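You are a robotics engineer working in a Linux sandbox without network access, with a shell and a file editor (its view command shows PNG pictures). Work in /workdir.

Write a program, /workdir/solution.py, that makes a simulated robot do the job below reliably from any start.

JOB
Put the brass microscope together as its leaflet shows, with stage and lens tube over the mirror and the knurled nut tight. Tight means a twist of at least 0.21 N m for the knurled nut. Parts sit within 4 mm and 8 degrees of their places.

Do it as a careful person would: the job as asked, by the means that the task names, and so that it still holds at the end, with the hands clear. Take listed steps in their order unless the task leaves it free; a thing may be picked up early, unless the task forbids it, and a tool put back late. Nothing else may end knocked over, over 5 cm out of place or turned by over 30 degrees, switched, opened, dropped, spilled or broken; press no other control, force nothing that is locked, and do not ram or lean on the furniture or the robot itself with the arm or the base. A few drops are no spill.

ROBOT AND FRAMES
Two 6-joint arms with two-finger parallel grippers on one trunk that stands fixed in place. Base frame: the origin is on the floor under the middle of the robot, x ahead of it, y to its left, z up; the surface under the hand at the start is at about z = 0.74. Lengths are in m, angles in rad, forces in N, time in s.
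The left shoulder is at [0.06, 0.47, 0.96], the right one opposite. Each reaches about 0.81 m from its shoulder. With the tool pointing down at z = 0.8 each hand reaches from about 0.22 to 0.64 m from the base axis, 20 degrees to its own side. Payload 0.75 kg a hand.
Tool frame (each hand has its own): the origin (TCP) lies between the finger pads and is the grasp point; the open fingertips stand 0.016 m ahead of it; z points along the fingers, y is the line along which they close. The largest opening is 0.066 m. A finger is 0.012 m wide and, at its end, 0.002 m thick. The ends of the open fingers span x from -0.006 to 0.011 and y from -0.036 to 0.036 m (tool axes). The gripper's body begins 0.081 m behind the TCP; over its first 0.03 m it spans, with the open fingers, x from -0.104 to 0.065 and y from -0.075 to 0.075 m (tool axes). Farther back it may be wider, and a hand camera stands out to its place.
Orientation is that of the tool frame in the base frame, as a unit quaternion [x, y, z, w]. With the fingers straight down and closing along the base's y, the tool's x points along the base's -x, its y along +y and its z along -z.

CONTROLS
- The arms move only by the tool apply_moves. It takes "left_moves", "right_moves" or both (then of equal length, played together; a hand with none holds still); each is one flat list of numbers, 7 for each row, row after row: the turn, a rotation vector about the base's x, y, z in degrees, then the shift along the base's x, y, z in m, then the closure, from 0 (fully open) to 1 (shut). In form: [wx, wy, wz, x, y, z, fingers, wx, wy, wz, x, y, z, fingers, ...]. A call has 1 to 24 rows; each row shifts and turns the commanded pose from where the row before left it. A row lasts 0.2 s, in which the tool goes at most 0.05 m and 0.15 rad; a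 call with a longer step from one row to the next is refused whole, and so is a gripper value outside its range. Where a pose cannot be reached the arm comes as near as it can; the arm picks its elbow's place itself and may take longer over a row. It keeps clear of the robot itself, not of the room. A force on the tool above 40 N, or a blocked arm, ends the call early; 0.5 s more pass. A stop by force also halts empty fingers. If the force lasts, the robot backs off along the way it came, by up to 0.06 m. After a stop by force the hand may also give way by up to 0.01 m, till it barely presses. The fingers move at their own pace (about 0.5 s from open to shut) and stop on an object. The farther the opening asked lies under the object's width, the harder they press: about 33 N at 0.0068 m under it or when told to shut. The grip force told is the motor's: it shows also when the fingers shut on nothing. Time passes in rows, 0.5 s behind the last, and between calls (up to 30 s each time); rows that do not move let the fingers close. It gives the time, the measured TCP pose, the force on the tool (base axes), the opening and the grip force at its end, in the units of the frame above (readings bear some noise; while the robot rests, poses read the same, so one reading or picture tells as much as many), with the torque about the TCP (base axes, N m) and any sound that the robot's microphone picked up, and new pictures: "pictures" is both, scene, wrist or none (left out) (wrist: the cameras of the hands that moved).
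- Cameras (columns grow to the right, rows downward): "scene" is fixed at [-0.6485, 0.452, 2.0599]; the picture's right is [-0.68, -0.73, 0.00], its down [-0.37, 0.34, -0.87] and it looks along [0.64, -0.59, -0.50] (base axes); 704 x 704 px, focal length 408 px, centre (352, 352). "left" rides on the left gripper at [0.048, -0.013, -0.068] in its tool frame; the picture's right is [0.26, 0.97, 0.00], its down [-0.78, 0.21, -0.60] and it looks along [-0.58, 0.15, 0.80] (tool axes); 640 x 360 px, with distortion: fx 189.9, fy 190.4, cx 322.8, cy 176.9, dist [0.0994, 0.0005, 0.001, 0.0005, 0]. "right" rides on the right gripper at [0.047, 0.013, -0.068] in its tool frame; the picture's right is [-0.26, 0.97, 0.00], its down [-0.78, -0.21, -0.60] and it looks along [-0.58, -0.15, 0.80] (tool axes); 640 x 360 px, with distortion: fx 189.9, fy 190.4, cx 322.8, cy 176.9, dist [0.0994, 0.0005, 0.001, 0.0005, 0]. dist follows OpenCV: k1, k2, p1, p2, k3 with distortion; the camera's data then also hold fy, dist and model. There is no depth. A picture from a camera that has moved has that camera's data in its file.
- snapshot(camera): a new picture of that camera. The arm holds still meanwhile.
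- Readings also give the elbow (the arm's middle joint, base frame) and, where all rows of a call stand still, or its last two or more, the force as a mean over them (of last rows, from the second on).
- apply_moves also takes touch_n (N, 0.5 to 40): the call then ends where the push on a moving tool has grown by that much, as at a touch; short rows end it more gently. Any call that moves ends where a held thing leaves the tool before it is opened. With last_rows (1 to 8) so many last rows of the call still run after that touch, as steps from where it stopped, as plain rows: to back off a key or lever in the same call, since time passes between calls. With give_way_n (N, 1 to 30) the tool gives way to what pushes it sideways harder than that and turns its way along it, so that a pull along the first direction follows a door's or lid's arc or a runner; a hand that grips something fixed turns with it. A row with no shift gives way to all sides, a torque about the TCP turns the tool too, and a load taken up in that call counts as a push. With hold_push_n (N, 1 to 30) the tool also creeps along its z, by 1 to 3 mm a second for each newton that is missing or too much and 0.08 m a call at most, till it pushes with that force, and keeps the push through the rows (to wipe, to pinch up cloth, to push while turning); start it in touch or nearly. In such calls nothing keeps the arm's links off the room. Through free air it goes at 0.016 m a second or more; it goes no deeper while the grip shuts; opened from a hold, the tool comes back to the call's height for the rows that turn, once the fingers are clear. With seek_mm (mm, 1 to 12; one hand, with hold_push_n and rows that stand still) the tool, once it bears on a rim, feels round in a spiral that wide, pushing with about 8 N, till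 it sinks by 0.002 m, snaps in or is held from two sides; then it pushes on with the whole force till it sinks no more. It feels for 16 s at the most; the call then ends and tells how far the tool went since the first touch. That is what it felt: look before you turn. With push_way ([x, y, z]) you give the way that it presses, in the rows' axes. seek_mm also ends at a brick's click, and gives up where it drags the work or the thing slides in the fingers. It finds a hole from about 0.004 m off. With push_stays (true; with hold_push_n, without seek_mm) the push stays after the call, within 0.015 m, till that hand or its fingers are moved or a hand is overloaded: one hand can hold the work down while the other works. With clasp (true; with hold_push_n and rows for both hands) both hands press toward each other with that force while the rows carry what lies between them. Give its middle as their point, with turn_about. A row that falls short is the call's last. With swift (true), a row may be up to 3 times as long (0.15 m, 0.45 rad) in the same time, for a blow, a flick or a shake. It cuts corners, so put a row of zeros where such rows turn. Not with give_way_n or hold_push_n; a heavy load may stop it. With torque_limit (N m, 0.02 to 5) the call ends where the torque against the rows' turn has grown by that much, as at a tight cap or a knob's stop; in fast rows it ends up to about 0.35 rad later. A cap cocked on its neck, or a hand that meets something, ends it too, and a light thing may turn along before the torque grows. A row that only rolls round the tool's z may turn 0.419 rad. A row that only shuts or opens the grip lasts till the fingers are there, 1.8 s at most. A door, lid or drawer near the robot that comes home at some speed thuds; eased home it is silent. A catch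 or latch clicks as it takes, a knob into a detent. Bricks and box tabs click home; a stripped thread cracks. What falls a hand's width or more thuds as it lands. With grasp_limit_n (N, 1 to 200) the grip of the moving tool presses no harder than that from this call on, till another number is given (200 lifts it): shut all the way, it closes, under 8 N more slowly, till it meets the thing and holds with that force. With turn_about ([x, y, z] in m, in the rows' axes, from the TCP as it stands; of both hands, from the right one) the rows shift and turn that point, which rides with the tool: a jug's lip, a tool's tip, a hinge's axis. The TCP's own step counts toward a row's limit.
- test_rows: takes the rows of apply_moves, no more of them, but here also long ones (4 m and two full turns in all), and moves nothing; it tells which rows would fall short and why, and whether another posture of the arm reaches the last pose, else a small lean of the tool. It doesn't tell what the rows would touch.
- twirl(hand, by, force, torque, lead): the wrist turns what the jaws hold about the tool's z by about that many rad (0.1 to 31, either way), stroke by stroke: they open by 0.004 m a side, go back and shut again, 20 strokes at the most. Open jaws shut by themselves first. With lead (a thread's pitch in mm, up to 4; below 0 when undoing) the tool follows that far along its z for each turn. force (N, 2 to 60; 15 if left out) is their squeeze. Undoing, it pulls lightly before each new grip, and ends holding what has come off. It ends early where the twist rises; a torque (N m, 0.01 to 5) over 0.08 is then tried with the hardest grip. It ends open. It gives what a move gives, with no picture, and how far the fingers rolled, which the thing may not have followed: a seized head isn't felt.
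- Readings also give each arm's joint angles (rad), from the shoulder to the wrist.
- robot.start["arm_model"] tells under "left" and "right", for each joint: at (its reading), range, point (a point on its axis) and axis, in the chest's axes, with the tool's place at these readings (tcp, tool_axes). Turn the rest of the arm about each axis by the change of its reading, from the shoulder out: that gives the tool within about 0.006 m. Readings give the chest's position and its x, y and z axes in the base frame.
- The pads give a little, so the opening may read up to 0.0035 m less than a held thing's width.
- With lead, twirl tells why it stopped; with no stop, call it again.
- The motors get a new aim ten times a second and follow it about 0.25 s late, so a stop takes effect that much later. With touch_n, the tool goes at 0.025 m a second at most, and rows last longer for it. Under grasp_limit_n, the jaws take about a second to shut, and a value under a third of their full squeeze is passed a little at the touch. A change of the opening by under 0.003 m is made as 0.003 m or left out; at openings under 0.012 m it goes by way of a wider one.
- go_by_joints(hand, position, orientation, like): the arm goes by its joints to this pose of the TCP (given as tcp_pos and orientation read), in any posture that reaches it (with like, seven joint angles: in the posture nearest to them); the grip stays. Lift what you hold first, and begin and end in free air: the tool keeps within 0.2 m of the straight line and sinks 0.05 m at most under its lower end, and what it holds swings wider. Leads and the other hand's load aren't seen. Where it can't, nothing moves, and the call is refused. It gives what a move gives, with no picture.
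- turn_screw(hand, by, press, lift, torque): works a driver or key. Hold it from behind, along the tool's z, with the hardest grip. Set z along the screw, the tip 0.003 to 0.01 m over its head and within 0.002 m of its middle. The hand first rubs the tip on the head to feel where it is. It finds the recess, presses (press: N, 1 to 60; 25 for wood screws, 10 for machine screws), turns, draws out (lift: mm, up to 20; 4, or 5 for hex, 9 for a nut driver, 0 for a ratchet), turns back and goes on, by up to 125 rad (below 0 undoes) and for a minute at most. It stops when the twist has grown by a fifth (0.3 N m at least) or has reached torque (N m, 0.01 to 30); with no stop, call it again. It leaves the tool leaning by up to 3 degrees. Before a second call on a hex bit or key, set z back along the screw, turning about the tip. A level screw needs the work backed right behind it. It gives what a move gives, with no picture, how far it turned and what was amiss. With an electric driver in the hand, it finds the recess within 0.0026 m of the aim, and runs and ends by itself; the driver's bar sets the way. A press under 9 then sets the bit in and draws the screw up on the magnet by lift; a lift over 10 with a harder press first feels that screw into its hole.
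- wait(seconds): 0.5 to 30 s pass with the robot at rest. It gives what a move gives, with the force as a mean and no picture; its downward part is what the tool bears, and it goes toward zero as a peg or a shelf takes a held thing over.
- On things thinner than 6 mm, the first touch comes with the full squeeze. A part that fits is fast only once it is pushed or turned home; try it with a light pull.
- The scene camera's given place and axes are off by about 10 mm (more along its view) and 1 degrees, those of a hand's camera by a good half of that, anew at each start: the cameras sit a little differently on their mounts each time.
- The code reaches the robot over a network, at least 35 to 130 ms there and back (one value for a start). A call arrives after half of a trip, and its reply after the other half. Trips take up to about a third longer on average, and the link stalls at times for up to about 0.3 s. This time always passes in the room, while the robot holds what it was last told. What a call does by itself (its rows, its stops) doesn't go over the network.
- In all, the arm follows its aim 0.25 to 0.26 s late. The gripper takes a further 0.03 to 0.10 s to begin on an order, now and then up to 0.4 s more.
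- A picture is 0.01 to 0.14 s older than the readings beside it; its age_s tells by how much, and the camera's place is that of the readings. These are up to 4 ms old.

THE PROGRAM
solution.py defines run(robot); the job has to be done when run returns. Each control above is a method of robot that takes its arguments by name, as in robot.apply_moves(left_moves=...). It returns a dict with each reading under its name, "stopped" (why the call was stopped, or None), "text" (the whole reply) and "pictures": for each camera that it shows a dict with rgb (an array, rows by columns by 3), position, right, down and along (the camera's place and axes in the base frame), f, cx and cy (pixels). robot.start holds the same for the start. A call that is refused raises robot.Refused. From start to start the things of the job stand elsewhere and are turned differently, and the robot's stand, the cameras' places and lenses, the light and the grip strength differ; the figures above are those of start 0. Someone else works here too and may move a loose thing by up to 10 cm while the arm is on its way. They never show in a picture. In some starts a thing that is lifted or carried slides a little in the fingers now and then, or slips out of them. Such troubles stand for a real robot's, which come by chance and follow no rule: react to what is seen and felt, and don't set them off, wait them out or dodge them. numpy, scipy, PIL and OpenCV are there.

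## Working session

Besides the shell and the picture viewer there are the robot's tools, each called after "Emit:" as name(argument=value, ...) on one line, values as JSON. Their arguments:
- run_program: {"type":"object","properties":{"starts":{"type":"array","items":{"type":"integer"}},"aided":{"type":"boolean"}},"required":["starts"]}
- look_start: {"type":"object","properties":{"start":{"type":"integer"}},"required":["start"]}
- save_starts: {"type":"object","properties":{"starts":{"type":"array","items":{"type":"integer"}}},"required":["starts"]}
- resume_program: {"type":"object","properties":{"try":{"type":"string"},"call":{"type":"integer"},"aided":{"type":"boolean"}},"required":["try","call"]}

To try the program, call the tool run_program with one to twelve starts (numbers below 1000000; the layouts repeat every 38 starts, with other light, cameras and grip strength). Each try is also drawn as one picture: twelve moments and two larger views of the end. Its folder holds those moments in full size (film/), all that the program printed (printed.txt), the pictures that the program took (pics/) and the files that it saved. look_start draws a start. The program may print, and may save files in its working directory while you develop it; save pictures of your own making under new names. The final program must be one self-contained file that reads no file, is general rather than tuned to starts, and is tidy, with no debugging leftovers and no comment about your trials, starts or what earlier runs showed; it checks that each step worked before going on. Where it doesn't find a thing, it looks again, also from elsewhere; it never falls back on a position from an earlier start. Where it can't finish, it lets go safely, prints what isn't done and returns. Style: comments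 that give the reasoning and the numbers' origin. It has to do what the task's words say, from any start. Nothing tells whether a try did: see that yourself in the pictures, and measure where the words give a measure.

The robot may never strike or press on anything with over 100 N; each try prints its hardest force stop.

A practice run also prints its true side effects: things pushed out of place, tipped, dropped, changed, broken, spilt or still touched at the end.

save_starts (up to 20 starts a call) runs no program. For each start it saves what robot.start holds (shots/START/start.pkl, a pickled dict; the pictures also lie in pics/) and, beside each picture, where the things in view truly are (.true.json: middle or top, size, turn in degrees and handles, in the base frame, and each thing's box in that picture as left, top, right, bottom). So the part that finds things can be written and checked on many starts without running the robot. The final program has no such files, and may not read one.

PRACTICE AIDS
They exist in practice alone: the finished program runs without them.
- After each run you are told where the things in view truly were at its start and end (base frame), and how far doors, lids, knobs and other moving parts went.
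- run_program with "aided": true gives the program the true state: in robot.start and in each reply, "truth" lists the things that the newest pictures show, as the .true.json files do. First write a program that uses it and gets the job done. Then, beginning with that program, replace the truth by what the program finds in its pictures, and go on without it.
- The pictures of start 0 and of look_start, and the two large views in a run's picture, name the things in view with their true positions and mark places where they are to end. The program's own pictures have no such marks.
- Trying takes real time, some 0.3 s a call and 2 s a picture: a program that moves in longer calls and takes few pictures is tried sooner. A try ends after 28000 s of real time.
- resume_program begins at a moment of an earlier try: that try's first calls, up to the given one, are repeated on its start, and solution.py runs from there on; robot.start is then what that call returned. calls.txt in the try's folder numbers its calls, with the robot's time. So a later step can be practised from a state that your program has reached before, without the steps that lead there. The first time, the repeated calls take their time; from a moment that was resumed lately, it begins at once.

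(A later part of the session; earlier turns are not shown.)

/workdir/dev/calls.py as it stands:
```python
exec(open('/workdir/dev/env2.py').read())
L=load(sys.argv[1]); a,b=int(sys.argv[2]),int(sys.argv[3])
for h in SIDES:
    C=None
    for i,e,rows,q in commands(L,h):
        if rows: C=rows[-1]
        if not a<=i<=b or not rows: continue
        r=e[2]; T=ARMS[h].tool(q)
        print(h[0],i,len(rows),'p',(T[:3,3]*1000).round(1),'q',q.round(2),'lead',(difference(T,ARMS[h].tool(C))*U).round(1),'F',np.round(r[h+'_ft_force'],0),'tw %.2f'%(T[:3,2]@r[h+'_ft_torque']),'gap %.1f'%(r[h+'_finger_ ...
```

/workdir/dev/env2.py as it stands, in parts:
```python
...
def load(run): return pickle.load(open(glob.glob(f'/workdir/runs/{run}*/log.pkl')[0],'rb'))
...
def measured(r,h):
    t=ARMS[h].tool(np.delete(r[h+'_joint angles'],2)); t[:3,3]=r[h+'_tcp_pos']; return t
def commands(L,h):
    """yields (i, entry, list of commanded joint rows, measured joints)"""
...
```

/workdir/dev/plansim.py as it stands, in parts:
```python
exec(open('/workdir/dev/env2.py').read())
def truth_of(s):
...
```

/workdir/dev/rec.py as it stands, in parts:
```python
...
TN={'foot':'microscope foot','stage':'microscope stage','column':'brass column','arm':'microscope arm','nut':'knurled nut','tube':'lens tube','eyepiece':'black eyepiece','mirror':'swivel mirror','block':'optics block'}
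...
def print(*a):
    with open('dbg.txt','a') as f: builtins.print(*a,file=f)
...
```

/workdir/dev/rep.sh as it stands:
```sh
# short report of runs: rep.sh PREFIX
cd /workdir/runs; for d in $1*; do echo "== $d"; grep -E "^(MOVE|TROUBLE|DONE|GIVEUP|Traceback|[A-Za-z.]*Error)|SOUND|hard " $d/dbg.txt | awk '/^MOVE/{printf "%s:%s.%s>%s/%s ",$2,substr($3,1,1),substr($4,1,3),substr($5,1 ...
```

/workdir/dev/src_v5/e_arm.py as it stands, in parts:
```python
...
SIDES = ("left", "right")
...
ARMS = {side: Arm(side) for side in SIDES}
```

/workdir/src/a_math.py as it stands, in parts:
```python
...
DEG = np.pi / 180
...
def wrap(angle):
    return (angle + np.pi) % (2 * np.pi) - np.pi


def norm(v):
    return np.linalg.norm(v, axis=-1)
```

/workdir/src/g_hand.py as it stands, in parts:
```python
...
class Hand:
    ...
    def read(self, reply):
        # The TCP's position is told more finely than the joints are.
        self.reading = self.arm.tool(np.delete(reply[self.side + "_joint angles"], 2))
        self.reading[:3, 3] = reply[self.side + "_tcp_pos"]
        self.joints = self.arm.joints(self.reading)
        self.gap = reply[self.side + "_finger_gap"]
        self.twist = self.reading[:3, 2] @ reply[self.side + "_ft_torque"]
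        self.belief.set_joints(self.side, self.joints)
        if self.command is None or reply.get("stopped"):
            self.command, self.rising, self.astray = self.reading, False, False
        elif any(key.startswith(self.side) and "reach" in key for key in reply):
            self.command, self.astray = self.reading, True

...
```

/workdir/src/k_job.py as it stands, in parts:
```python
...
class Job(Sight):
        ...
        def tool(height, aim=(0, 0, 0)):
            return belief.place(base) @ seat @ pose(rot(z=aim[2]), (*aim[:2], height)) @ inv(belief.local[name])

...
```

```bash
cd /workdir; sh dev/rep.sh 024 | head -20; grep -E "round nut|light|hard|STOP|drag|rests" runs/024_start9/dbg.txt | cut -c1-200 | head -70
```

```text
== 024_start9
46:l.foo>t/20 83:l.mir>s/15 148:l.sta>s/5 217:l.col>s/5 279:l.arm>s/25 
  TROUBLE 309 the foot isn't where it was [foot [0.458, 0.135, 0.814] -90 t0]
325:l.arm>s/22 347:l.nut>s/30 
  TROUBLE 371 the foot isn't where it was [foot [0.458, 0.135, 0.814] -90 t0]
391:l.nut>s/30 
  TROUBLE 573 the nut isn't where it was [nut [0.547, 0.142, 0.881] 83 t0]

  TROUBLE 607 the eyepiece no longer shows where it was [eyepiece [0.496, 0.248, 0.757] 57 t0]

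  TROUBLE 620 the left hand can't reach that far

  TROUBLE 620 the left hand can't reach that far

  TROUBLE 620 the left hand can't reach that far

  TROUBLE 620 the left hand can't reach that far

  TROUBLE 620 the left hand can't reach that far

   drag 67 left 36.5 gone 23.9 crept 0.7 force 11 [foot [0.489, 0.138, 0.814] -89 t0]
   drag 70 left 15.8 gone 20.9 crept 1.0 force 11 [foot [0.468, 0.137, 0.814] -89 t0]
   drag 73 left 5.7 gone 10.2 crept 0.8 force 11 [foot [0.458, 0.135, 0.814] -90 t0]
  rests [-0.1   0.05  0.67  5.27  0.36 -0.06] [foot [0.458, 0.135, 0.814] -90 t0]
  rests [-0.6  -1.69  0.43  1.46 -0.44  0.75] [mirror [0.44, 0.135, 0.77] -89 t0]
  rests [-0.57  1.4   0.13 -0.1  -0.06  0.61] [stage [0.461, 0.135, 0.812] -89 t2]
  rests [  1.92   1.07 105.15   0.     0.61   1.11] [column [0.5, 0.135, 0.84] 130 t2]
  rests [-0.62  1.98 -0.38 -0.09  0.48  0.99] [arm [0.468, 0.135, 0.867] -90 t3]
  rests [   0.11   -0.22 -134.95    1.03    0.05    0.7 ] [nut [0.5, 0.135, 0.889] 120 t0]
   round nut 449 [ 0.16 -0.31 -0.03] nut [  0.61   0.11 141.29] [nut [0.5, 0.135, 0.889] 120 t0] [foot [0.458, 0.135, 0.814] -90 t0]
      light 454 tw -0.04 left 7.0
   round nut 458 [ 0.48 -0.63  0.22] nut [  0.65   0.11 140.57] [nut [0.5, 0.135, 0.888] -104 t0] [foot [0.458, 0.135, 0.814] -90 t0]
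      light 463 tw 0.06 left 6.3
   round nut 473 [ 0.19 -0.39 -2.48] nut [  0.55   0.18 140.04] [nut [0.5, 0.135, 0.887] 48 t0] [foot [0.458, 0.135, 0.814] -90 t0]
      light 478 tw 0.02 left 5.7
   round nut 483 [-0.08 -0.55  1.02] nut [  0.39   0.22 139.32] [nut [0.5, 0.135, 0.887] -164 t0] [foot [0.458, 0.135, 0.814] -90 t0]
      light 488 tw 0.08 left 5.0
   round nut 496 [-0.79  0.1  -2.56] nut [  0.4    0.26 138.64] [nut [0.5, 0.135, 0.886] -13 t0] [foot [0.458, 0.135, 0.814] -90 t0]
      light 501 tw -0.01 left 4.3
   round nut 507 [ 0.   -0.63  0.52] nut [  0.35   0.3  137.99] [nut [0.5, 0.135, 0.885] 138 t0] [foot [0.458, 0.135, 0.814] -90 t0]
      light 512 tw 0.09 left 3.7
   round nut 517 [ 0.64 -0.24  1.32] nut [  0.39   0.21 137.24] [nut [0.498, 0.139, 0.885] -36 t0] [foot [0.458, 0.125, 0.814] -71 t0]
      light 522 tw -0.01 left 2.9
   round nut 534 [-0.42 -0.41 -1.43] nut [  0.41   0.19 136.5 ] [nut [0.498, 0.139, 0.884] 109 t0] [foot [0.458, 0.125, 0.814] -71 t0]
      light 539 tw 0.07 left 2.2
   round nut 545 [ 0.51 -0.5   0.56] nut [  0.41   0.18 135.81] [nut [0.498, 0.139, 0.883] -91 t0] [foot [0.458, 0.125, 0.814] -70 t0]
      light 550 tw -0.04 left 1.5
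   round nut 554 [0.5  0.05 0.11] nut [  0.41   0.19 135.07] [nut [0.498, 0.139, 0.882] 48 t0] [foot [0.458, 0.125, 0.814] -70 t0]
      light 559 tw 0.07 left 0.8
   round nut 566 [ 0.1  -0.48  0.44] nut [  0.41   0.2  134.38] [nut [0.498, 0.139, 0.882] -161 t0] [foot [0.458, 0.125, 0.814] -70 t0]
   STOP 568 apply_moves stopped in row 18 (left hand): the held thing left the tool; the commanded pose is now the measured one []
      light 571 tw 0.03 left 0.1
```

```bash
cd /workdir; export OMP_NUM_THREADS=1; python3 dev/calls.py 024_start9 506 516 | cut -c1-190; echo; python3 dev/calls.py 024_start9 564 574 | cut -c1-190; python3 - <<'E'
import pickle
L=pickle.load(open('/workdir/runs/024_start9/log.pkl','rb'))
for i in list(range(495,520))+list(range(555,590)):
    for t in L[i][2].get('truth',[]):
        if t['name']=='microscope foot': print(i,t['centre'],t['yaw'],t['tilt'])
E
```

```text
l 506 1 p [500.5 133.8 900.6] q [0.65 0.77 0.92 0.01 1.44 2.  ] lead [-0.8  0.5 -0.6 -4.6 -3.7 -0.9] F [-0.  0.  2.] tw -0.01 gap 41.9   
l 507 2 p [500.4 134.7 897.3] q [0.65 0.78 0.91 0.01 1.44 2.  ] lead [-1.4  0.2 -0.5 -4.5 -4.6  2.4] F [-5.  4. -0.] tw 0.00 gap 29.7   
l 508 3 p [500.4 134.7 897.3] q [0.65 0.77 0.91 0.01 1.44 2.  ] lead [-1.3  0.3 -0.5 -4.5 -4.6  2.4] F [-5.  4.  0.] tw -0.02 gap 29.7   
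l 509 18 p [505.5 139.1 895.9] q [ 0.63  0.8   0.87  0.03  1.48 -2.01] lead [-1.1 -1.3 -1.4 -9.6 -9.   3.8] F [3. 1. 0.] tw -0.15 gap 26.9   
l 510 1 p [505.5 139.1 895.9] q [ 0.63  0.8   0.87  0.03  1.48 -2.  ] lead [-1.1 -1.3 -0.6 -9.6 -9.   3.8] F [3. 1. 0.] tw 0.05 gap 26.9   
l 511 2 p [498.8 135.4 895.5] q [ 0.64  0.8   0.87  0.04  1.49 -2.  ] lead [-1.3 -2.2 -0.  -2.9 -5.3  4.2] F [-1.  2. -0.] tw 0.09 gap 41.9   
l 512 12 p [493.3 131.8 891.6] q [0.66 0.78 0.93 0.02 1.44 2.01] lead [-1.6 -0.7  0.5  2.6 -1.7  8.1] F [-5.  3. -2.] tw 0.05 gap 42.1   
l 513 1 p [493.3 131.8 891.7] q [0.66 0.78 0.93 0.02 1.44 2.01] lead [-1.6 -0.7  0.5  2.6 -1.7  8. ] F [-3.  3. -1.] tw 0.06 gap 41.9 P  
l 514 2 p [496.6 133.6 893.5] q [0.65 0.78 0.92 0.02 1.44 2.01] lead [-1.8 -1.1  0.3  1.8 -0.4 10. ] F [ 1. -1. -2.] tw -0.03 gap 41.9   
l 515 5 p [500.2 136.  908.2] q [0.65 0.74 0.94 0.01 1.43 2.01] lead [-2.1 -1.3  0.   1.1  0.3 15. ] F [ 8. -7.  1.] tw -0.01 gap 41.9   
l 516 5 p [498.8 137.7 900.7] q [0.64 0.75 0.95 0.01 1.41 2.  ] lead [-1.3  0.1  0.1 -0.1  0.8  1.9] F [-5.  4. -0.] tw -0.05 gap 41.9   

l 564 1 p [497.  138.2 897. ] q [0.65 0.75 0.96 0.01 1.42 2.  ] lead [-1.5 -0.2 -0.4 -0.1 -2.5  2. ] F [-6.  5. -1.] tw -0.01 gap 41.9   
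l 565 1 p [498.4 137.9 896.9] q [0.64 0.75 0.95 0.01 1.42 2.  ] lead [-1.6 -0.1 -0.2 -0.6 -2.1  1.7] F [ 2. -1.  1.] tw -0.01 gap 41.9   
l 566 2 p [498.1 138.6 893.1] q [0.64 0.76 0.96 0.01 1.41 2.  ] lead [-1.7 -0.2 -0.3 -0.3 -2.8  5.5] F [-3.  3.  1.] tw 0.00 gap 29.7   
l 567 3 p [498.1 138.6 893.1] q [0.64 0.76 0.96 0.01 1.41 2.  ] lead [-1.7 -0.2 -0.3 -0.3 -2.8  5.5] F [-4.  2.  0.] tw 0.03 gap 29.7   
l 568 18 p [515.9 154.2 895.7] q [ 0.6   0.78  0.91  0.02  1.44 -2.02] lead [ -1.2  -0.6  -2.2 -18.1 -18.4   2.9] F [ 2.  0. -1.] tw 0.00 gap 9.4  stopped in row 18 (left hand): the held thi
l 569 1 p [516.4 154.3 895.9] q [ 0.6   0.78  0.91  0.02  1.43 -2.02] lead [-0.   0.2  0.  -0.5 -0.1 -0.2] F [ 4. -1.  1.] tw -0.06 gap 0.0   
l 570 2 p [515.5 153.  895.8] q [ 0.6   0.78  0.91  0.02  1.43 -2.01] lead [-0.   0.2  0.1  0.4  1.2 -0.1] F [ 3. -2.  0.] tw 0.03 gap 42.1   
l 571 11 p [523.  169.9 901.4] q [0.57 0.82 0.81 0.   1.55 1.2 ] lead [ -2.6  -2.3  -1.1  -7.1 -15.7  -5.7] F [0. 5. 5.] tw -0.00 gap 40.7   
l 572 1 p [523.  169.8 901.4] q [0.57 0.82 0.81 0.   1.55 1.2 ] lead [ -2.6  -2.3  -1.2  -7.1 -15.6  -5.7] F [1. 5. 6.] tw -0.06 gap 40.7 P  
l 573 2 p [524.3 170.1 902.1] q [0.57 0.83 0.8  0.   1.55 1.2 ] lead [ -2.7  -2.1  -1.7  -8.4 -15.9  -6.4] F [5. 3. 9.] tw -0.04 gap 47.1   
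l 574 4 p [521.2 172.  902.1] q [0.57 0.82 0.82 0.   1.55 1.2 ] lead [ -3.8  -3.8  -1.7  -4.3 -14.6  13.1] F [11. -1. -1.] tw -0.08 gap 47.6   
495 [0.458, 0.135, 0.814] -90.0 0
496 [0.458, 0.135, 0.814] -90.0 0
497 [0.458, 0.135, 0.814] -90.0 0
498 [0.458, 0.135, 0.814] -90.0 0
499 [0.458, 0.135, 0.814] -90.0 0
500 [0.458, 0.135, 0.814] -90.0 0
501 [0.458, 0.135, 0.814] -90.0 0
502 [0.458, 0.135, 0.814] -90.0 0
503 [0.458, 0.135, 0.814] -90.0 0
504 [0.458, 0.135, 0.814] -90.0 0
505 [0.458, 0.135, 0.814] -90.0 0
506 [0.458, 0.135, 0.814] -90.0 0
507 [0.458, 0.135, 0.814] -90.0 0
508 [0.458, 0.135, 0.814] -90.0 0
509 [0.457, 0.136, 0.815] -89.0 1
510 [0.457, 0.136, 0.815] -89.0 1
511 [0.458, 0.136, 0.814] -89.0 0
512 [0.458, 0.125, 0.814] -71.0 0
513 [0.458, 0.125, 0.814] -71.0 0
514 [0.458, 0.125, 0.814] -71.0 0
515 [0.458, 0.125, 0.814] -71.0 0
516 [0.458, 0.125, 0.814] -71.0 0
517 [0.458, 0.125, 0.814] -71.0 0
518 [0.458, 0.125, 0.814] -71.0 0
519 [0.458, 0.125, 0.814] -71.0 0
555 [0.458, 0.125, 0.814] -70.0 0
556 [0.458, 0.125, 0.814] -70.0 0
557 [0.458, 0.125, 0.814] -70.0 0
558 [0.458, 0.125, 0.814] -70.0 0
559 [0.458, 0.125, 0.814] -70.0 0
560 [0.458, 0.125, 0.814] -70.0 0
561 [0.458, 0.125, 0.814] -70.0 0
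562 [0.458, 0.125, 0.814] -70.0 0
563 [0.458, 0.125, 0.814] -70.0 0
564 [0.458, 0.125, 0.814] -70.0 0
565 [0.458, 0.125, 0.814] -70.0 0
566 [0.458, 0.125, 0.814] -70.0 0
567 [0.458, 0.125, 0.814] -70.0 0
568 [0.46, 0.131, 0.814] -72.0 0
569 [0.46, 0.131, 0.814] -72.0 0
570 [0.46, 0.131, 0.814] -72.0 0
571 [0.511, 0.165, 0.814] -122.0 0
572 [0.511, 0.165, 0.814] -122.0 0
573 [0.513, 0.164, 0.816] -122.0 1
574 [0.512, 0.165, 0.814] -123.0 0
575 [0.512, 0.165, 0.814] -123.0 0
576 [0.512, 0.165, 0.814] -123.0 0
577 [0.512, 0.165, 0.814] -123.0 0
578 [0.512, 0.165, 0.814] -123.0 0
579 [0.512, 0.165, 0.814] -123.0 0
580 [0.512, 0.165, 0.814] -123.0 0
581 [0.512, 0.165, 0.814] -123.0 0
582 [0.512, 0.165, 0.814] -123.0 0
583 [0.512, 0.165, 0.814] -123.0 0
584 [0.512, 0.165, 0.814] -123.0 0
585 [0.512, 0.165, 0.814] -123.0 0
586 [0.512, 0.165, 0.814] -123.0 0
587 [0.512, 0.165, 0.814] -123.0 0
588 [0.512, 0.165, 0.814] -123.0 0
589 [0.512, 0.165, 0.814] -123.0 0
```

```bash
cd /workdir; export OMP_NUM_THREADS=1; cat > dev/strokes.py <<'E'
exec(open('/workdir/dev/env2.py').read())
for run in sys.argv[1:]:
    L=load(run); print(run); T={}
    for h in SIDES:
        prev=None
        for i,e,rows,q in commands(L,h):
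            r=e[2]; M=measured(r,h); T0=dict(T); T.update({t['name']:t for t in r.get('truth',[])})
            if prev is not None and e[3]=='tighten' and rows and abs(q[5]-prev[1][5])>0.8 and norm(M[:3,3]-prev[0][:3,3])<0.05:
                n0,n1,f0,f1=T0[TN['nut']],T[TN['nut']],T0[TN['foot']],T[TN['foot']]; roll=(q[5]-prev[1][5])*ARMS[h].signs[5]
                print(' ',i,h[0],'roll %4.0f'%(roll/DEG),'slip %4.0f'%(wrap((n1['yaw']-n0['yaw'])*DEG+roll*(roll>0))/DEG),'drift',(M-prev[0])[:3,3]*1000,'lead',(ARMS[h].tool(rows[-1])-M)[:3,3]*1000,'gap %.1f>%.1f'%(prev[2]*1000,r[h+'_finger_gap']*1000),'foot',np.round(np.subtract(f1['centre'],f0['centre'])[:2]*1000),f1['yaw']-f0['yaw'],f1['tilt'])
            prev=(M,q,r[h+'_finger_gap'])
E
python3 dev/strokes.py 024_start9 019_start6 019_start9 | head -62
```

```text
024_start9
  438 l roll -115 slip    0 drift [0.7 3.8 5.1] lead [-0.97 -4.82  9.65] gap 46.2>46.2 foot [0. 0.] 0.0 0
  451 l roll  230 slip    6 drift [ 0.2 -0.1 -0.7] lead [1.22 0.61 5.09] gap 29.0>28.8 foot [0. 0.] 0.0 0
  454 l roll -230 slip    0 drift [ 0.8  4.7 -7.6] lead [-0.98 -5.19 10.09] gap 41.6>41.6 foot [0. 0.] 0.0 0
  460 l roll  230 slip   22 drift [ 1.6  1.4 -2. ] lead [-3.71 -5.49  5.56] gap 29.7>29.0 foot [0. 0.] 0.0 0
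  463 l roll -229 slip    0 drift [-0.8  1.2 -4.1] lead [-1.81 -5.39  9.66] gap 41.9>41.9 foot [0. 0.] 0.0 0
  475 l roll  230 slip   18 drift [1.7 0.4 0.1] lead [-1.61 -3.09  5.18] gap 29.7>28.8 foot [0. 0.] 0.0 0
  478 l roll -230 slip    0 drift [-1.2  3.3 -6.2] lead [-0.41 -6.39 11.38] gap 41.9>41.9 foot [0. 0.] 0.0 0
  485 l roll  230 slip   21 drift [ 2.6  1.9 -1.9] lead [-4.46 -5.82  4.94] gap 29.7>29.0 foot [0. 0.] 0.0 0
  488 l roll -229 slip    0 drift [-0.2 -0.3 -8.6] lead [-1.46 -5.42 13.64] gap 41.9>41.9 foot [0. 0.] 0.0 0
  498 l roll  229 slip   20 drift [ 2.   1.  -2.4] lead [-1.96 -2.64  5.94] gap 29.7>28.8 foot [0. 0.] 0.0 0
  501 l roll -230 slip    0 drift [ 0.2  2.5 -6.6] lead [-0.86 -6.04 10.94] gap 41.9>41.9 foot [0. 0.] 0.0 0
  509 l roll  229 slip   37 drift [ 5.1  4.4 -1.4] lead [-9.56 -9.03  3.78] gap 29.7>26.9 foot [-1.  1.] 1.0 1
  512 l roll -230 slip   19 drift [-5.5 -3.6 -3.9] lead [ 2.64 -1.73  8.08] gap 41.9>42.1 foot [  0. -11.] 18.0 0
  519 l roll  229 slip   14 drift [ 1.3  0.8 -1.5] lead [-0.66 -0.67  4.93] gap 29.4>29.0 foot [0. 0.] 0.0 0
  522 l roll -230 slip    0 drift [ 2.5  3.6 -9.9] lead [-1.46 -5.57 14.63] gap 41.9>41.9 foot [0. 0.] 0.0 0
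  536 l roll  230 slip   29 drift [4.8 3.5 1. ] lead [-7.73 -5.79  4.18] gap 29.7>28.1 foot [0. 0.] 0.0 0
  539 l roll -229 slip    0 drift [-4.4 -3.5 -3.8] lead [ 1.47 -0.69  7.98] gap 42.1>42.1 foot [0. 0.] 0.0 0
  547 l roll  230 slip    9 drift [ 0.2 -0.1 -2.3] lead [-0.21  1.76  4.11] gap 29.2>28.8 foot [0. 0.] 0.0 0
  550 l roll -230 slip    0 drift [-2.3  1.  -4.9] lead [2.69 0.56 8.51] gap 41.9>41.9 foot [0. 0.] 0.0 0
  556 l roll  229 slip   20 drift [2.1 1.2 1.8] lead [0.23 0.04 5.83] gap 29.7>29.0 foot [0. 0.] 0.0 0
  559 l roll -229 slip    0 drift [ 1.1  4.4 -3.8] lead [-0.37 -4.76 10.93] gap 41.9>41.9 foot [0. 0.] 0.0 0
  568 l roll  230 slip  163 drift [17.8 15.6  2.6] lead [-18.11 -18.4    2.89] gap 29.7>9.4 foot [2. 6.] -2.0 0
  571 l roll -184 slip  -51 drift [ 7.5 16.9  5.6] lead [ -7.1 -15.7  -5.7] gap 42.1>40.7 foot [51. 34.] -50.0 0
019_start6
  391 r roll -154 slip    0 drift [-1.2 -0.2  4.7] lead [-1.82  4.06  6.55] gap 45.2>45.2 foot [0. 0.] 0.0 0
  401 r roll  265 slip    0 drift [ 0.3 -0.3 -1.5] lead [ 1.57  2.09 10.47] gap 29.3>29.3 foot [0. 0.] 0.0 0
  405 r roll -310 slip    0 drift [ 1.2 -1.   3.3] lead [0.57 2.99 6.97] gap 41.3>41.3 foot [0. 0.] 0.0 0
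  417 r roll  265 slip   -1 drift [-0.5 -0.3 -1.5] lead [-1.03  3.97  9.05] gap 28.5>28.5 foot [0. 0.] 0.0 0
  421 r roll -310 slip    0 drift [-2.   0.3  2.3] lead [1.27 2.77 6.65] gap 41.7>41.7 foot [0. 0.] 0.0 0
  426 r roll  265 slip    7 drift [-1.7  0.7 -1.4] lead [3.47 1.05 8.33] gap 28.9>28.5 foot [0. 0.] 0.0 0
  430 r roll -310 slip    0 drift [ 4.5 -1.8  1. ] lead [-1.43  3.65  7.33] gap 41.3>41.3 foot [0. 0.] 0.0 0
  434 r roll  265 slip    9 drift [-2.5  0.5 -1.8] lead [ 0.45  2.89 10.32] gap 29.3>28.5 foot [0. 0.] 0.0 0
  438 r roll -308 slip    0 drift [-0.3  0.   2.6] lead [0.75 2.39 7.72] gap 41.3>41.3 foot [0. 0.] 0.0 0
  443 r roll  265 slip    9 drift [-3.4  0.4 -1.7] lead [3.62 0.92 9.9 ] gap 28.9>28.5 foot [0. 0.] 0.0 0
  447 r roll -309 slip    5 drift [ 2.8 -2.5  2. ] lead [-0.08  3.92  7.4 ] gap 41.3>41.3 foot [0. 0.] 0.0 0
  454 r roll  265 slip    3 drift [-0.8 -0.2 -1.3] lead [-1.51  4.6  14.58] gap 28.9>28.5 foot [0. 0.] 0.0 0
  458 r roll -309 slip    0 drift [-0.8  2.1  7.1] lead [-0.11  3.1   6.88] gap 41.3>41.3 foot [0. 0.] 0.0 0
  465 r roll  265 slip    2 drift [ 1.9 -0.5 -1.3] lead [1.39 1.9  9.08] gap 29.3>29.3 foot [0. 0.] 0.0 0
  469 r roll -309 slip    4 drift [ 4.4 -1.7  3.9] lead [-2.41  3.9   8.08] gap 41.7>41.7 foot [0. 0.] 0.0 0
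  476 r roll   72 slip    6 drift [-0.2 -0.5 -0.4] lead [-2.95  5.19 10.03] gap 28.9>28.9 foot [0. 0.] 0.0 0
019_start9
  357 l roll -156 slip    0 drift [ 0.5  5.6 -4.7] lead [ 0.39 -4.42  1.91] gap 46.2>46.2 foot [0. 0.] 0.0 0
  370 l roll  266 slip   13 drift [1.6 2.9 0.1] lead [-0.12 -4.34  8.45] gap 29.4>28.5 foot [0. 1.] 1.0 0
  374 l roll -309 slip    0 drift [-1.   1.1  2.5] lead [ 2.28 -5.84  5.75] gap 41.6>41.6 foot [0. 0.] 0.0 0
  380 l roll  265 slip    2 drift [12.4 11.  -0.4] lead [-13.92 -16.69   1.71] gap 28.3>26.7 foot [11. 13.] -15.0 1
```

```bash
cd /workdir && wc -l src/*.py dev/*.py && cat dev/build.sh && cat src/k_job.py
```

```text
    96 src/a_math.py
   135 src/b_solid.py
   254 src/c_view.py
   125 src/d_parts.py
   107 src/e_arm.py
   116 src/f_belief.py
   203 src/g_hand.py
   400 src/h_plan.py
   131 src/i_find.py
   352 src/j_sight.py
   372 src/k_job.py
    50 dev/bench.py
   102 dev/bundle.py
     9 dev/calls.py
    16 dev/crop.py
    15 dev/crops.py
    57 dev/dims.py
    21 dev/e1.py
    13 dev/e10.py
    20 dev/e11.py
    16 dev/e12.py
     7 dev/e13.py
    28 dev/e2.py
    47 dev/e3.py
    33 dev/e4.py
   128 dev/e5.py
    20 dev/e6.py
    20 dev/e7.py
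    25 dev/e8.py
   141 dev/e9.py
    30 dev/env.py
    23 dev/env2.py
    27 dev/kin.py
    10 dev/layouts.py
    38 dev/lib0.py
    62 dev/lib1.py
    17 dev/logpics.py
    23 dev/main.py
     3 dev/maps.py
    92 dev/models.py
    15 dev/mont.py
    47 dev/offline.py
    18 dev/over.py
    51 dev/plansim.py
    29 dev/rec.py
    30 dev/samples.py
    11 dev/strokes.py
     4 dev/sub.py
  3589 total
cd /workdir; cat src/[a-z]_*.py dev/rec.py dev/${1:-main}.py > solution.py; python3 -m py_compile solution.py && rm -rf __pycache__ && wc -l solution.py


# ------------------------------------------------------------------ the job
GRIP_FORCE = 30  # N
LIGHT_GRIP = 7  # N: enough to run the nut down, too little to drag the foot along
# N m beyond the wrist's friction. The job asks for 0.21, and the readings waver by about 0.06.
TWIST = 0.32
PITCH = 1.25 * MM
DRAG = 11  # N, the foot's friction on the table
ANY_TURN = np.inf


class Job(Sight):
    def __init__(self, robot):
        super().__init__(robot)
        self.foot_placed = self.tight = False
        self.moves = collections.Counter()

    def fetch(self, move):
        hand, name, belief = move.hand, move.name, self.belief
        tool = move.start.place @ move.grip.tool
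        grip = inv(belief.place(name)) @ tool
        self.go(hand, raised(tool, self.scene().lift_for(name)), move.grip.width + SPARE)
        for height, tolerance in ((15 * MM, 2.5 * MM), (0, 1.2 * MM)):
            self.look(hand, name)
            if norm((belief.place(name) @ grip - tool)[:3, 3]) > 12 * MM:
                raise Trouble(f"the {name} has been moved")
            off = hand.steer(raised(belief.place(name) @ grip, height), tolerance)
        if norm(off[:2]) > 4 * MM or off[2] > 5.5 * MM:
            raise Trouble(f"the fingers didn't get round the {name}", name)
        hand.shut(GRIP_FORCE)
        if not min(hold.width for hold in PARTS[name].holds) - 5 * MM < hand.gap < move.grip.width + 4 * MM:
            hand.set_gap(move.grip.width + SPARE)
            raise Trouble(f"the fingers missed the {name}", name)
        hand.holds = name
        belief.hang(name, hand.side)
        # The pads bring the part to their middle and square it up.
        belief.loosen(name, in_pads(belief.local[name], (2, 0.7, 2 if move.grip.firm else 8), (0.5, 2, 0.5)))
        self.look(hand)

    def lift(self, hand):
        if hand.low:
            hand.rise(self.scene().lift_for(hand.holds))
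            self.look(hand)

    def release(self, hand, onto):
        name, belief = hand.holds, self.belief
        hand.step(hand.place, hand.place, push=0)
        hand.holds = None
        if onto is None:
            self.stand(name, belief.place(name))
        else:
            belief.hang(name, onto)
            belief.loosen(name, spread(1.5 * DEG, 1 * MM))
        hand.set_gap(hand.gap + SPARE + 2 * MM)
        hand.rise(self.scene().lift_for(name) if name == "foot" else HOVER)
        self.look(hand, name)

    def slide(self, hand, goal):
        """Drag the foot over the table bit by bit, as long as the post stays between the pads."""
        belief, force = self.belief, DRAG
        for _ in range(12):
            before = belief.place("foot")
            hand.drag(goal @ inv(belief.local["foot"]), force)
            belief.loosen("foot", in_pads(belief.local["foot"], (1, 1, 2), (2, 0.3, 2)))
            belief.know(None, "foot", belief.place("foot") @ shift(z=TABLE - belief.place("foot")[2, 3]), ANY_TURN, (np.inf, np.inf, MM))
            self.look(hand)
            left, gone = (norm((belief.place("foot") - place)[:2, 3]) for place in (goal, before))
            crept = norm(apply(inv(belief.local["foot"]), FINGERTIP - (0, 0, PARTS["foot"].holds[0].depth))[:2])
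            print('   drag', len(self.robot.log), f'left {left*1000:.1f} gone {gone*1000:.1f} crept {crept*1000:.1f} force {force}', self.robot.true('foot')) #DBG
            if left < 12 * MM or crept > 4.5 * MM:
                break
            if gone < 10 * MM:
                force = min(force + 3, 2 * DRAG)
        self.release(hand, None)

    def set_down(self, hand, place):
        name, belief = hand.holds, self.belief
        self.lift(hand)
        self.go(hand, raised(place, 30 * MM) @ inv(belief.local[name]))
        self.look(hand)
        tool = place @ inv(belief.local[name])
        hand.steer(raised(tool, 5 * MM), 2.5 * MM)
        for _ in range(8):
            height = hand.place[2, 3]
            hand.step(tool, tool, push=8 * MM)
            if height - hand.place[2, 3] < 0.8 * MM and height < tool[2, 3] + 4 * MM:
                break
        self.release(hand, None)

    def insert(self, hand, base, seat):
        """Let the held part down into its seat, a pose in the base's frame."""
        name, belief = hand.holds, self.belief
        part = PARTS[name]

        def off():
            return change_from(belief.place(base) @ seat, belief.place(name))[3:]

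        def tool(height, aim=(0, 0, 0)):
            return belief.place(base) @ seat @ pose(rot(z=aim[2]), (*aim[:2], height)) @ inv(belief.local[name])

        if norm(off()[:2]) < 3 * MM and off()[2] < part.snug - 3 * MM:
            hand.steer(tool(off()[2]), point=belief.local[name][:3, 3])
        else:
            self.lift(hand)
            self.go(hand, tool(part.travel + ABOVE_ENTRY))
            for height, tolerance in ((10 * MM, 2 * MM), (4 * MM, 0.8 * MM)):
                self.look(hand, base)
                hand.steer(tool(part.travel + height), tolerance, belief.local[name][:3, 3])
            print('   at entry', len(self.robot.log), off() * 1000) #DBG
        aim = last = np.zeros(3)
        stalls = 0
        for _ in range(70):
            height = off()[2]
            inside = height < part.snug - 3 * MM
            hand.step(tool(height, last), tool(height, aim), push=(8 + min(stalls, 12 if inside else 4)) * MM)
            last = aim
            print('     ', len(self.robot.log), stalls, off() * 1000, aim * 1000, difference(hand.reading, hand.command) * U) #DBG
            if height - off()[2] > 0.8 * MM:
                if off()[2] < part.snug - 3 * MM:
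                    belief.know(base, name, seat @ shift(z=off()[2]), ANY_TURN, (0.5 * MM, 0.5 * MM, np.inf))
                    aim = last = np.zeros(3)
                    stalls = 0
                continue
            if height < 3 * MM:
                break
            if stalls % 10 == 1:
                if abs(height - part.snug) < 2.5 * MM:
                    belief.know(base, name, seat @ shift(z=part.snug), ANY_TURN, (np.inf, np.inf, 0.5 * MM))
                self.look(hand)
            # It stands on a rim: rub to and fro over the hole's likely place, ever wider, and rock a square hole.
            reach = 0.45 * MM * np.sqrt(stalls)
            aim = np.array([reach * np.cos(2.4 * stalls), reach * np.sin(2.4 * stalls), 0 if part.round else 2 * DEG * np.sin(1.3 * stalls)])
            stalls += 1
            if stalls > 35:
                break
        if off()[2] > 3 * MM:
            raise Trouble(f"the {name} didn't go in")
        self.release(hand, "foot" if base != "block" else base)

    def carry_out(self, move):
        hand, name, belief = move.hand, move.name, self.belief
        # A round part was planned for as if it stood turned towards the hand.
        end = move.end.place @ inv(move.start.place) @ belief.place(name)
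        base = {"seat": PARTS[name].base, "block": "block", "table": None}[move.onto]
        seat = inv(belief.place(base)) @ end
        if move.onto == "seat":
            seat = shift(*(PARTS[name].seat - PARTS[base].seat)[:3, 3]) @ about(2, heading(seat))
        if not hand.holds:
            self.fetch(move)
        if name == "foot":
            self.slide(hand, end)
        elif base is None:
            self.set_down(hand, end)
        else:
            self.insert(hand, base, seat)

    def over_nut(self, hand, roll, pad=0.0):
        """The tool on the screw's axis, with its last joint `roll` clockwise from its middle, and the nut `pad` along its x."""
        belief = self.belief
        tool = belief.place("foot") @ shift(z=belief.between("foot", "nut")[0][2, 3]) @ TURNING_GRIP.tool
        return tool @ about(2, roll - hand.roll_angle(hand.joints_for(tool))) @ shift(-pad)

    def reach_round_nut(self, hand, roll, pad):
        hand.roll(roll - hand.roll_angle(hand.joints), 0.4, rest=2)
        self.look(hand, "nut")
        if norm((self.over_nut(hand, roll) - hand.place)[:2, 3]) > 9 * MM:
            raise Trouble("the foot has been moved")
        off = hand.steer(self.over_nut(hand, roll, pad), 0.9 * MM)
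        print('   round nut', len(self.robot.log), off * 1000, 'nut', self.belief.between("foot", "nut")[0][:3, 3] * 1000, self.robot.true('nut'), self.robot.true('foot')) #DBG

    def turn_nut(self, hand, force, turning):
        """One stroke: shut on the nut, do the turning, and let go without any twist left in the wrist."""
        belief, start = self.belief, hand.roll_angle(hand.joints)
        hand.shut(force)
        # The pads give by up to 3.5 mm.
        if not -4.5 * MM < hand.gap - TURNING_GRIP.width < 4 * MM:
            raise Trouble("the fingers missed the nut", "nut")
        result = turning()
        hand.roll(change_from(hand.command, hand.reading)[2], torque_limit=1)
        hand.set_gap(TURNING_GRIP.width + 12 * MM)
        left = belief.between("foot", "nut")[0][2, 3] - PARTS["nut"].seat[2, 3] + THREAD
        down = np.clip(PITCH * (hand.roll_angle(hand.joints) - start) / (2 * np.pi), 0, max(0, left))
        belief.local["nut"] = belief.local["nut"] @ shift(z=-down)
        belief.loosen("nut", spread(0.3 * DEG, np.array([0.2, 0.2, 0.4]) * MM))
        belief.loosen("foot", on_level(belief.place("foot"), 1 * DEG, 1 * MM, 0, 0))
        return result, left - down

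    def pull_tight(self, hand):
        """A stroke in small steps with the hardest grip; returns the greatest twist that was held.

        Once the nut bears, the twist grows by about 0.015 N m a degree."""
        def twist(step):
            return None if hand.roll(step, rest=1, torque_limit=1)["stopped"] else -hand.twist

        def turning():
            twists = [0.0, 0.0]
            while hand.roll_angle(hand.joints) < 1.6 and np.mean(twists[-2:]) < TWIST and len(twists) < 90:
                reading = twist(0.035 if max(twists[-2:]) > 0.1 else 0.08)
                if reading is None:
                    break
                twists.append(reading - friction)
            print('      hard', len(self.robot.log), 'friction %.2f' % friction, np.array(twists), 'gap', hand.gap) #DBG
            return np.convolve(twists, (0.5, 0.5)).max()

        self.reach_round_nut(hand, -1.2, FINGERTIP[0])
        friction = np.median([twist(0.035) or 0 for _ in range(5)])
        return self.turn_nut(hand, 200, turning)

    def tighten(self):
        belief, scene = self.belief, self.scene()
        hand = max(self.hands.values(), key=lambda hand: scene.turning_room(hand, belief.place("foot")))
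        self.go(hand, raised(self.over_nut(hand, 0), HOVER), TURNING_GRIP.width + SPARE)
        self.look(hand, "nut")
        hand.steer(raised(self.over_nut(hand, 0), 15 * MM), 2 * MM)
        left, twists = belief.between("foot", "nut")[0][2, 3] - PARTS["nut"].seat[2, 3] + THREAD, []
        for _ in range(5):
            # Light strokes slip on the knurl once the nut is down, so it does no harm to make one too many.
            for _ in range(int(np.clip(left / PITCH * 2 * np.pi / 4, 0, 12)) + 1):
                self.reach_round_nut(hand, -2, FINGERTIP[0] / 2)
                left = self.turn_nut(hand, LIGHT_GRIP, lambda: hand.roll(4, 0.25, rest=1, torque_limit=0.3))[1]
                print('      light', len(self.robot.log), 'tw %.2f' % hand.twist, 'left %.1f' % (left * 1000)) #DBG
            if left < 1 * MM:
                twist, left = self.pull_tight(hand)
                twists.append(twist)
                # A weak grip may slip a little short of the aim; that will do if it shows again and again.
                self.tight = twist >= TWIST or sum(each > 0.8 * TWIST for each in twists) > 2
            if self.tight:
                break
        hand.rise(HOVER)
        self.look(hand, "nut")
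        if not self.tight:
            raise Trouble("the nut doesn't get tight")

    def undone(self):
        scene = self.scene()
        return [name for name in ORDER if not scene.seated(name)]

    def inspect(self):
        """Look at the finished microscope afresh from several sides; tells whether all is in place."""
        belief = self.belief
        hand = min(self.hands.values(), key=lambda hand: norm(hand.arm.shoulder - belief.place("foot")[:3, 3]))
        for name in ORDER:
            belief.loosen(name, spread(1.5 * DEG, 1 * MM))
        self.tour(hand, apply(belief.place("foot"), (0.04, 0, 0)), 3)
        print('INSPECT', len(self.robot.log), *[f'{name[:3]} {change_from(self.scene().seat_of(name), belief.place(name)) * U}\n' for name in ORDER], dict(self.misses)) #DBG
        self.mind_misses(2)
        return not self.undone()

    def choose(self, due):
        """The next move towards seating this part."""
        scene = self.scene()
        for hand in self.hands.values():
            if hand.holds:
                return scene.plan(due) if hand.holds == due else scene.relay(hand.holds, list(scene.takes(hand.holds)))
        move = None
        # The foot can be slid only while its post is bare.
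        if not self.foot_placed and self.moves["foot"] < 5 and due in ORDER[:2]:
            move = scene.plan_foot()
            self.foot_placed = move is None
        move = move or scene.plan(due)
        return move and scene.with_foresight(move)

    def advance(self):
        """Do the next thing; False when nothing is left."""
        self.mind_misses(4)
        due = next(iter(self.undone()), None)
        if not self.tight and due in ("tube", "eyepiece", None) and not any(hand.holds for hand in self.hands.values()):
            self.robot.tag = 'tighten' #DBG
            self.tighten()
            return True
        if due is None:
            self.robot.tag = 'inspect' #DBG
            return not self.inspect()
        move = self.choose(due)
        if move is None or self.moves[move.name] > 9:
            raise Hopeless(f"no hand can bring the {due} to its place")
        self.moves[move.name] += 1
        self.robot.tag = move.name #DBG
        print('MOVE', len(self.robot.log), move.hand.side, move.name, move.onto, f'lean {lean_of(move.end.place @ move.grip.tool) / DEG:.0f}', difference(move.start.place, move.end.place) * U) #DBG
        move.hand.tried.append((move.name, move.grip))
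        self.carry_out(move)
        move.hand.tried.pop()
        self.confirmed.clear()
        print('  rests', change_from(self.scene().seat_of(move.name), self.belief.place(move.name)) * U if move.onto == 'seat' else difference(move.end.place, self.belief.place(move.name)) * U, self.robot.true(move.name)) #DBG
        return True

    def back_off(self, hand):
        """Take a hand up and away from what it was at."""
        if hand.holds == "foot":
            self.release(hand, None)
        elif hand.holds:
            self.lift(hand)
        elif hand.low:
            hand.set_gap(min(FULL_GAP, max(hand.gap + 8 * MM, 34 * MM)))
            hand.rise(HOVER)

    def recover(self, trouble):
        """Get clear, and find whatever is in doubt."""
        belief = self.belief
        self.doubted.update(trouble.names)
        for hand in self.hands.values():
            if hand.holds in self.doubted:
                belief.hang(hand.holds, None)
                hand.holds = None
        for name in trouble.names:
            # What a part sits on may have been moved with it.
            if belief.parent[name] in PARTS:
                self.doubted.add(belief.parent[name])
        if "foot" in self.doubted:
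            self.foot_placed = False
        for hand in self.hands.values():
            self.back_off(hand)
        if self.doubted:
            self.find_again()

    def work(self):
        self.robot.tag = 'survey' #DBG
        self.survey()
        last = None
        for _ in range(20):
            try:
                if last:
                    self.robot.tag = 'recover' #DBG
                    self.recover(last)
                while self.advance():
                    pass
                return
            except Trouble as trouble:
                print('TROUBLE', len(self.robot.log), trouble, *[self.robot.true(name) for name in trouble.names]) #DBG
                last = trouble
        raise last

    def let_go(self, hand):
        """Put down what the hand holds, on bare table if there is a way, and else just where it is."""
        try:
            self.back_off(hand)
            scene = self.scene()
            move = hand.holds and scene.relay(hand.holds, list(scene.takes(hand.holds)))
            if move:
                self.carry_out(move)
        except Trouble:
            pass
        if hand.holds:
            hand.holds = None
            for _ in range(40):
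                height = hand.place[2, 3]
                hand.step(hand.place, hand.place, push=8 * MM)
                if height - hand.place[2, 3] < 0.8 * MM:
                    break
            self.back_off(hand)

    def finish(self):
        """Leave both hands empty and clear of the work."""
        for step in (self.let_go, self.park):
            for hand in self.hands.values():
                try:
                    step(hand)
                except Trouble as trouble:
                    print(f"While taking the hands away, {trouble}.")


def run(robot):
    job = Job(robot)
    try:
        job.work()
        print("The microscope is put together and its nut is tight.")
    except (Trouble, Hopeless) as trouble:
        undone = [f"the {name} isn't in place" for name in job.undone()] + ["the nut isn't tight"] * (not job.tight)
        print(f"Stopped because {trouble}. Not done: {'; '.join(undone) or 'the last check'}.")
    finally:
        job.finish()
```

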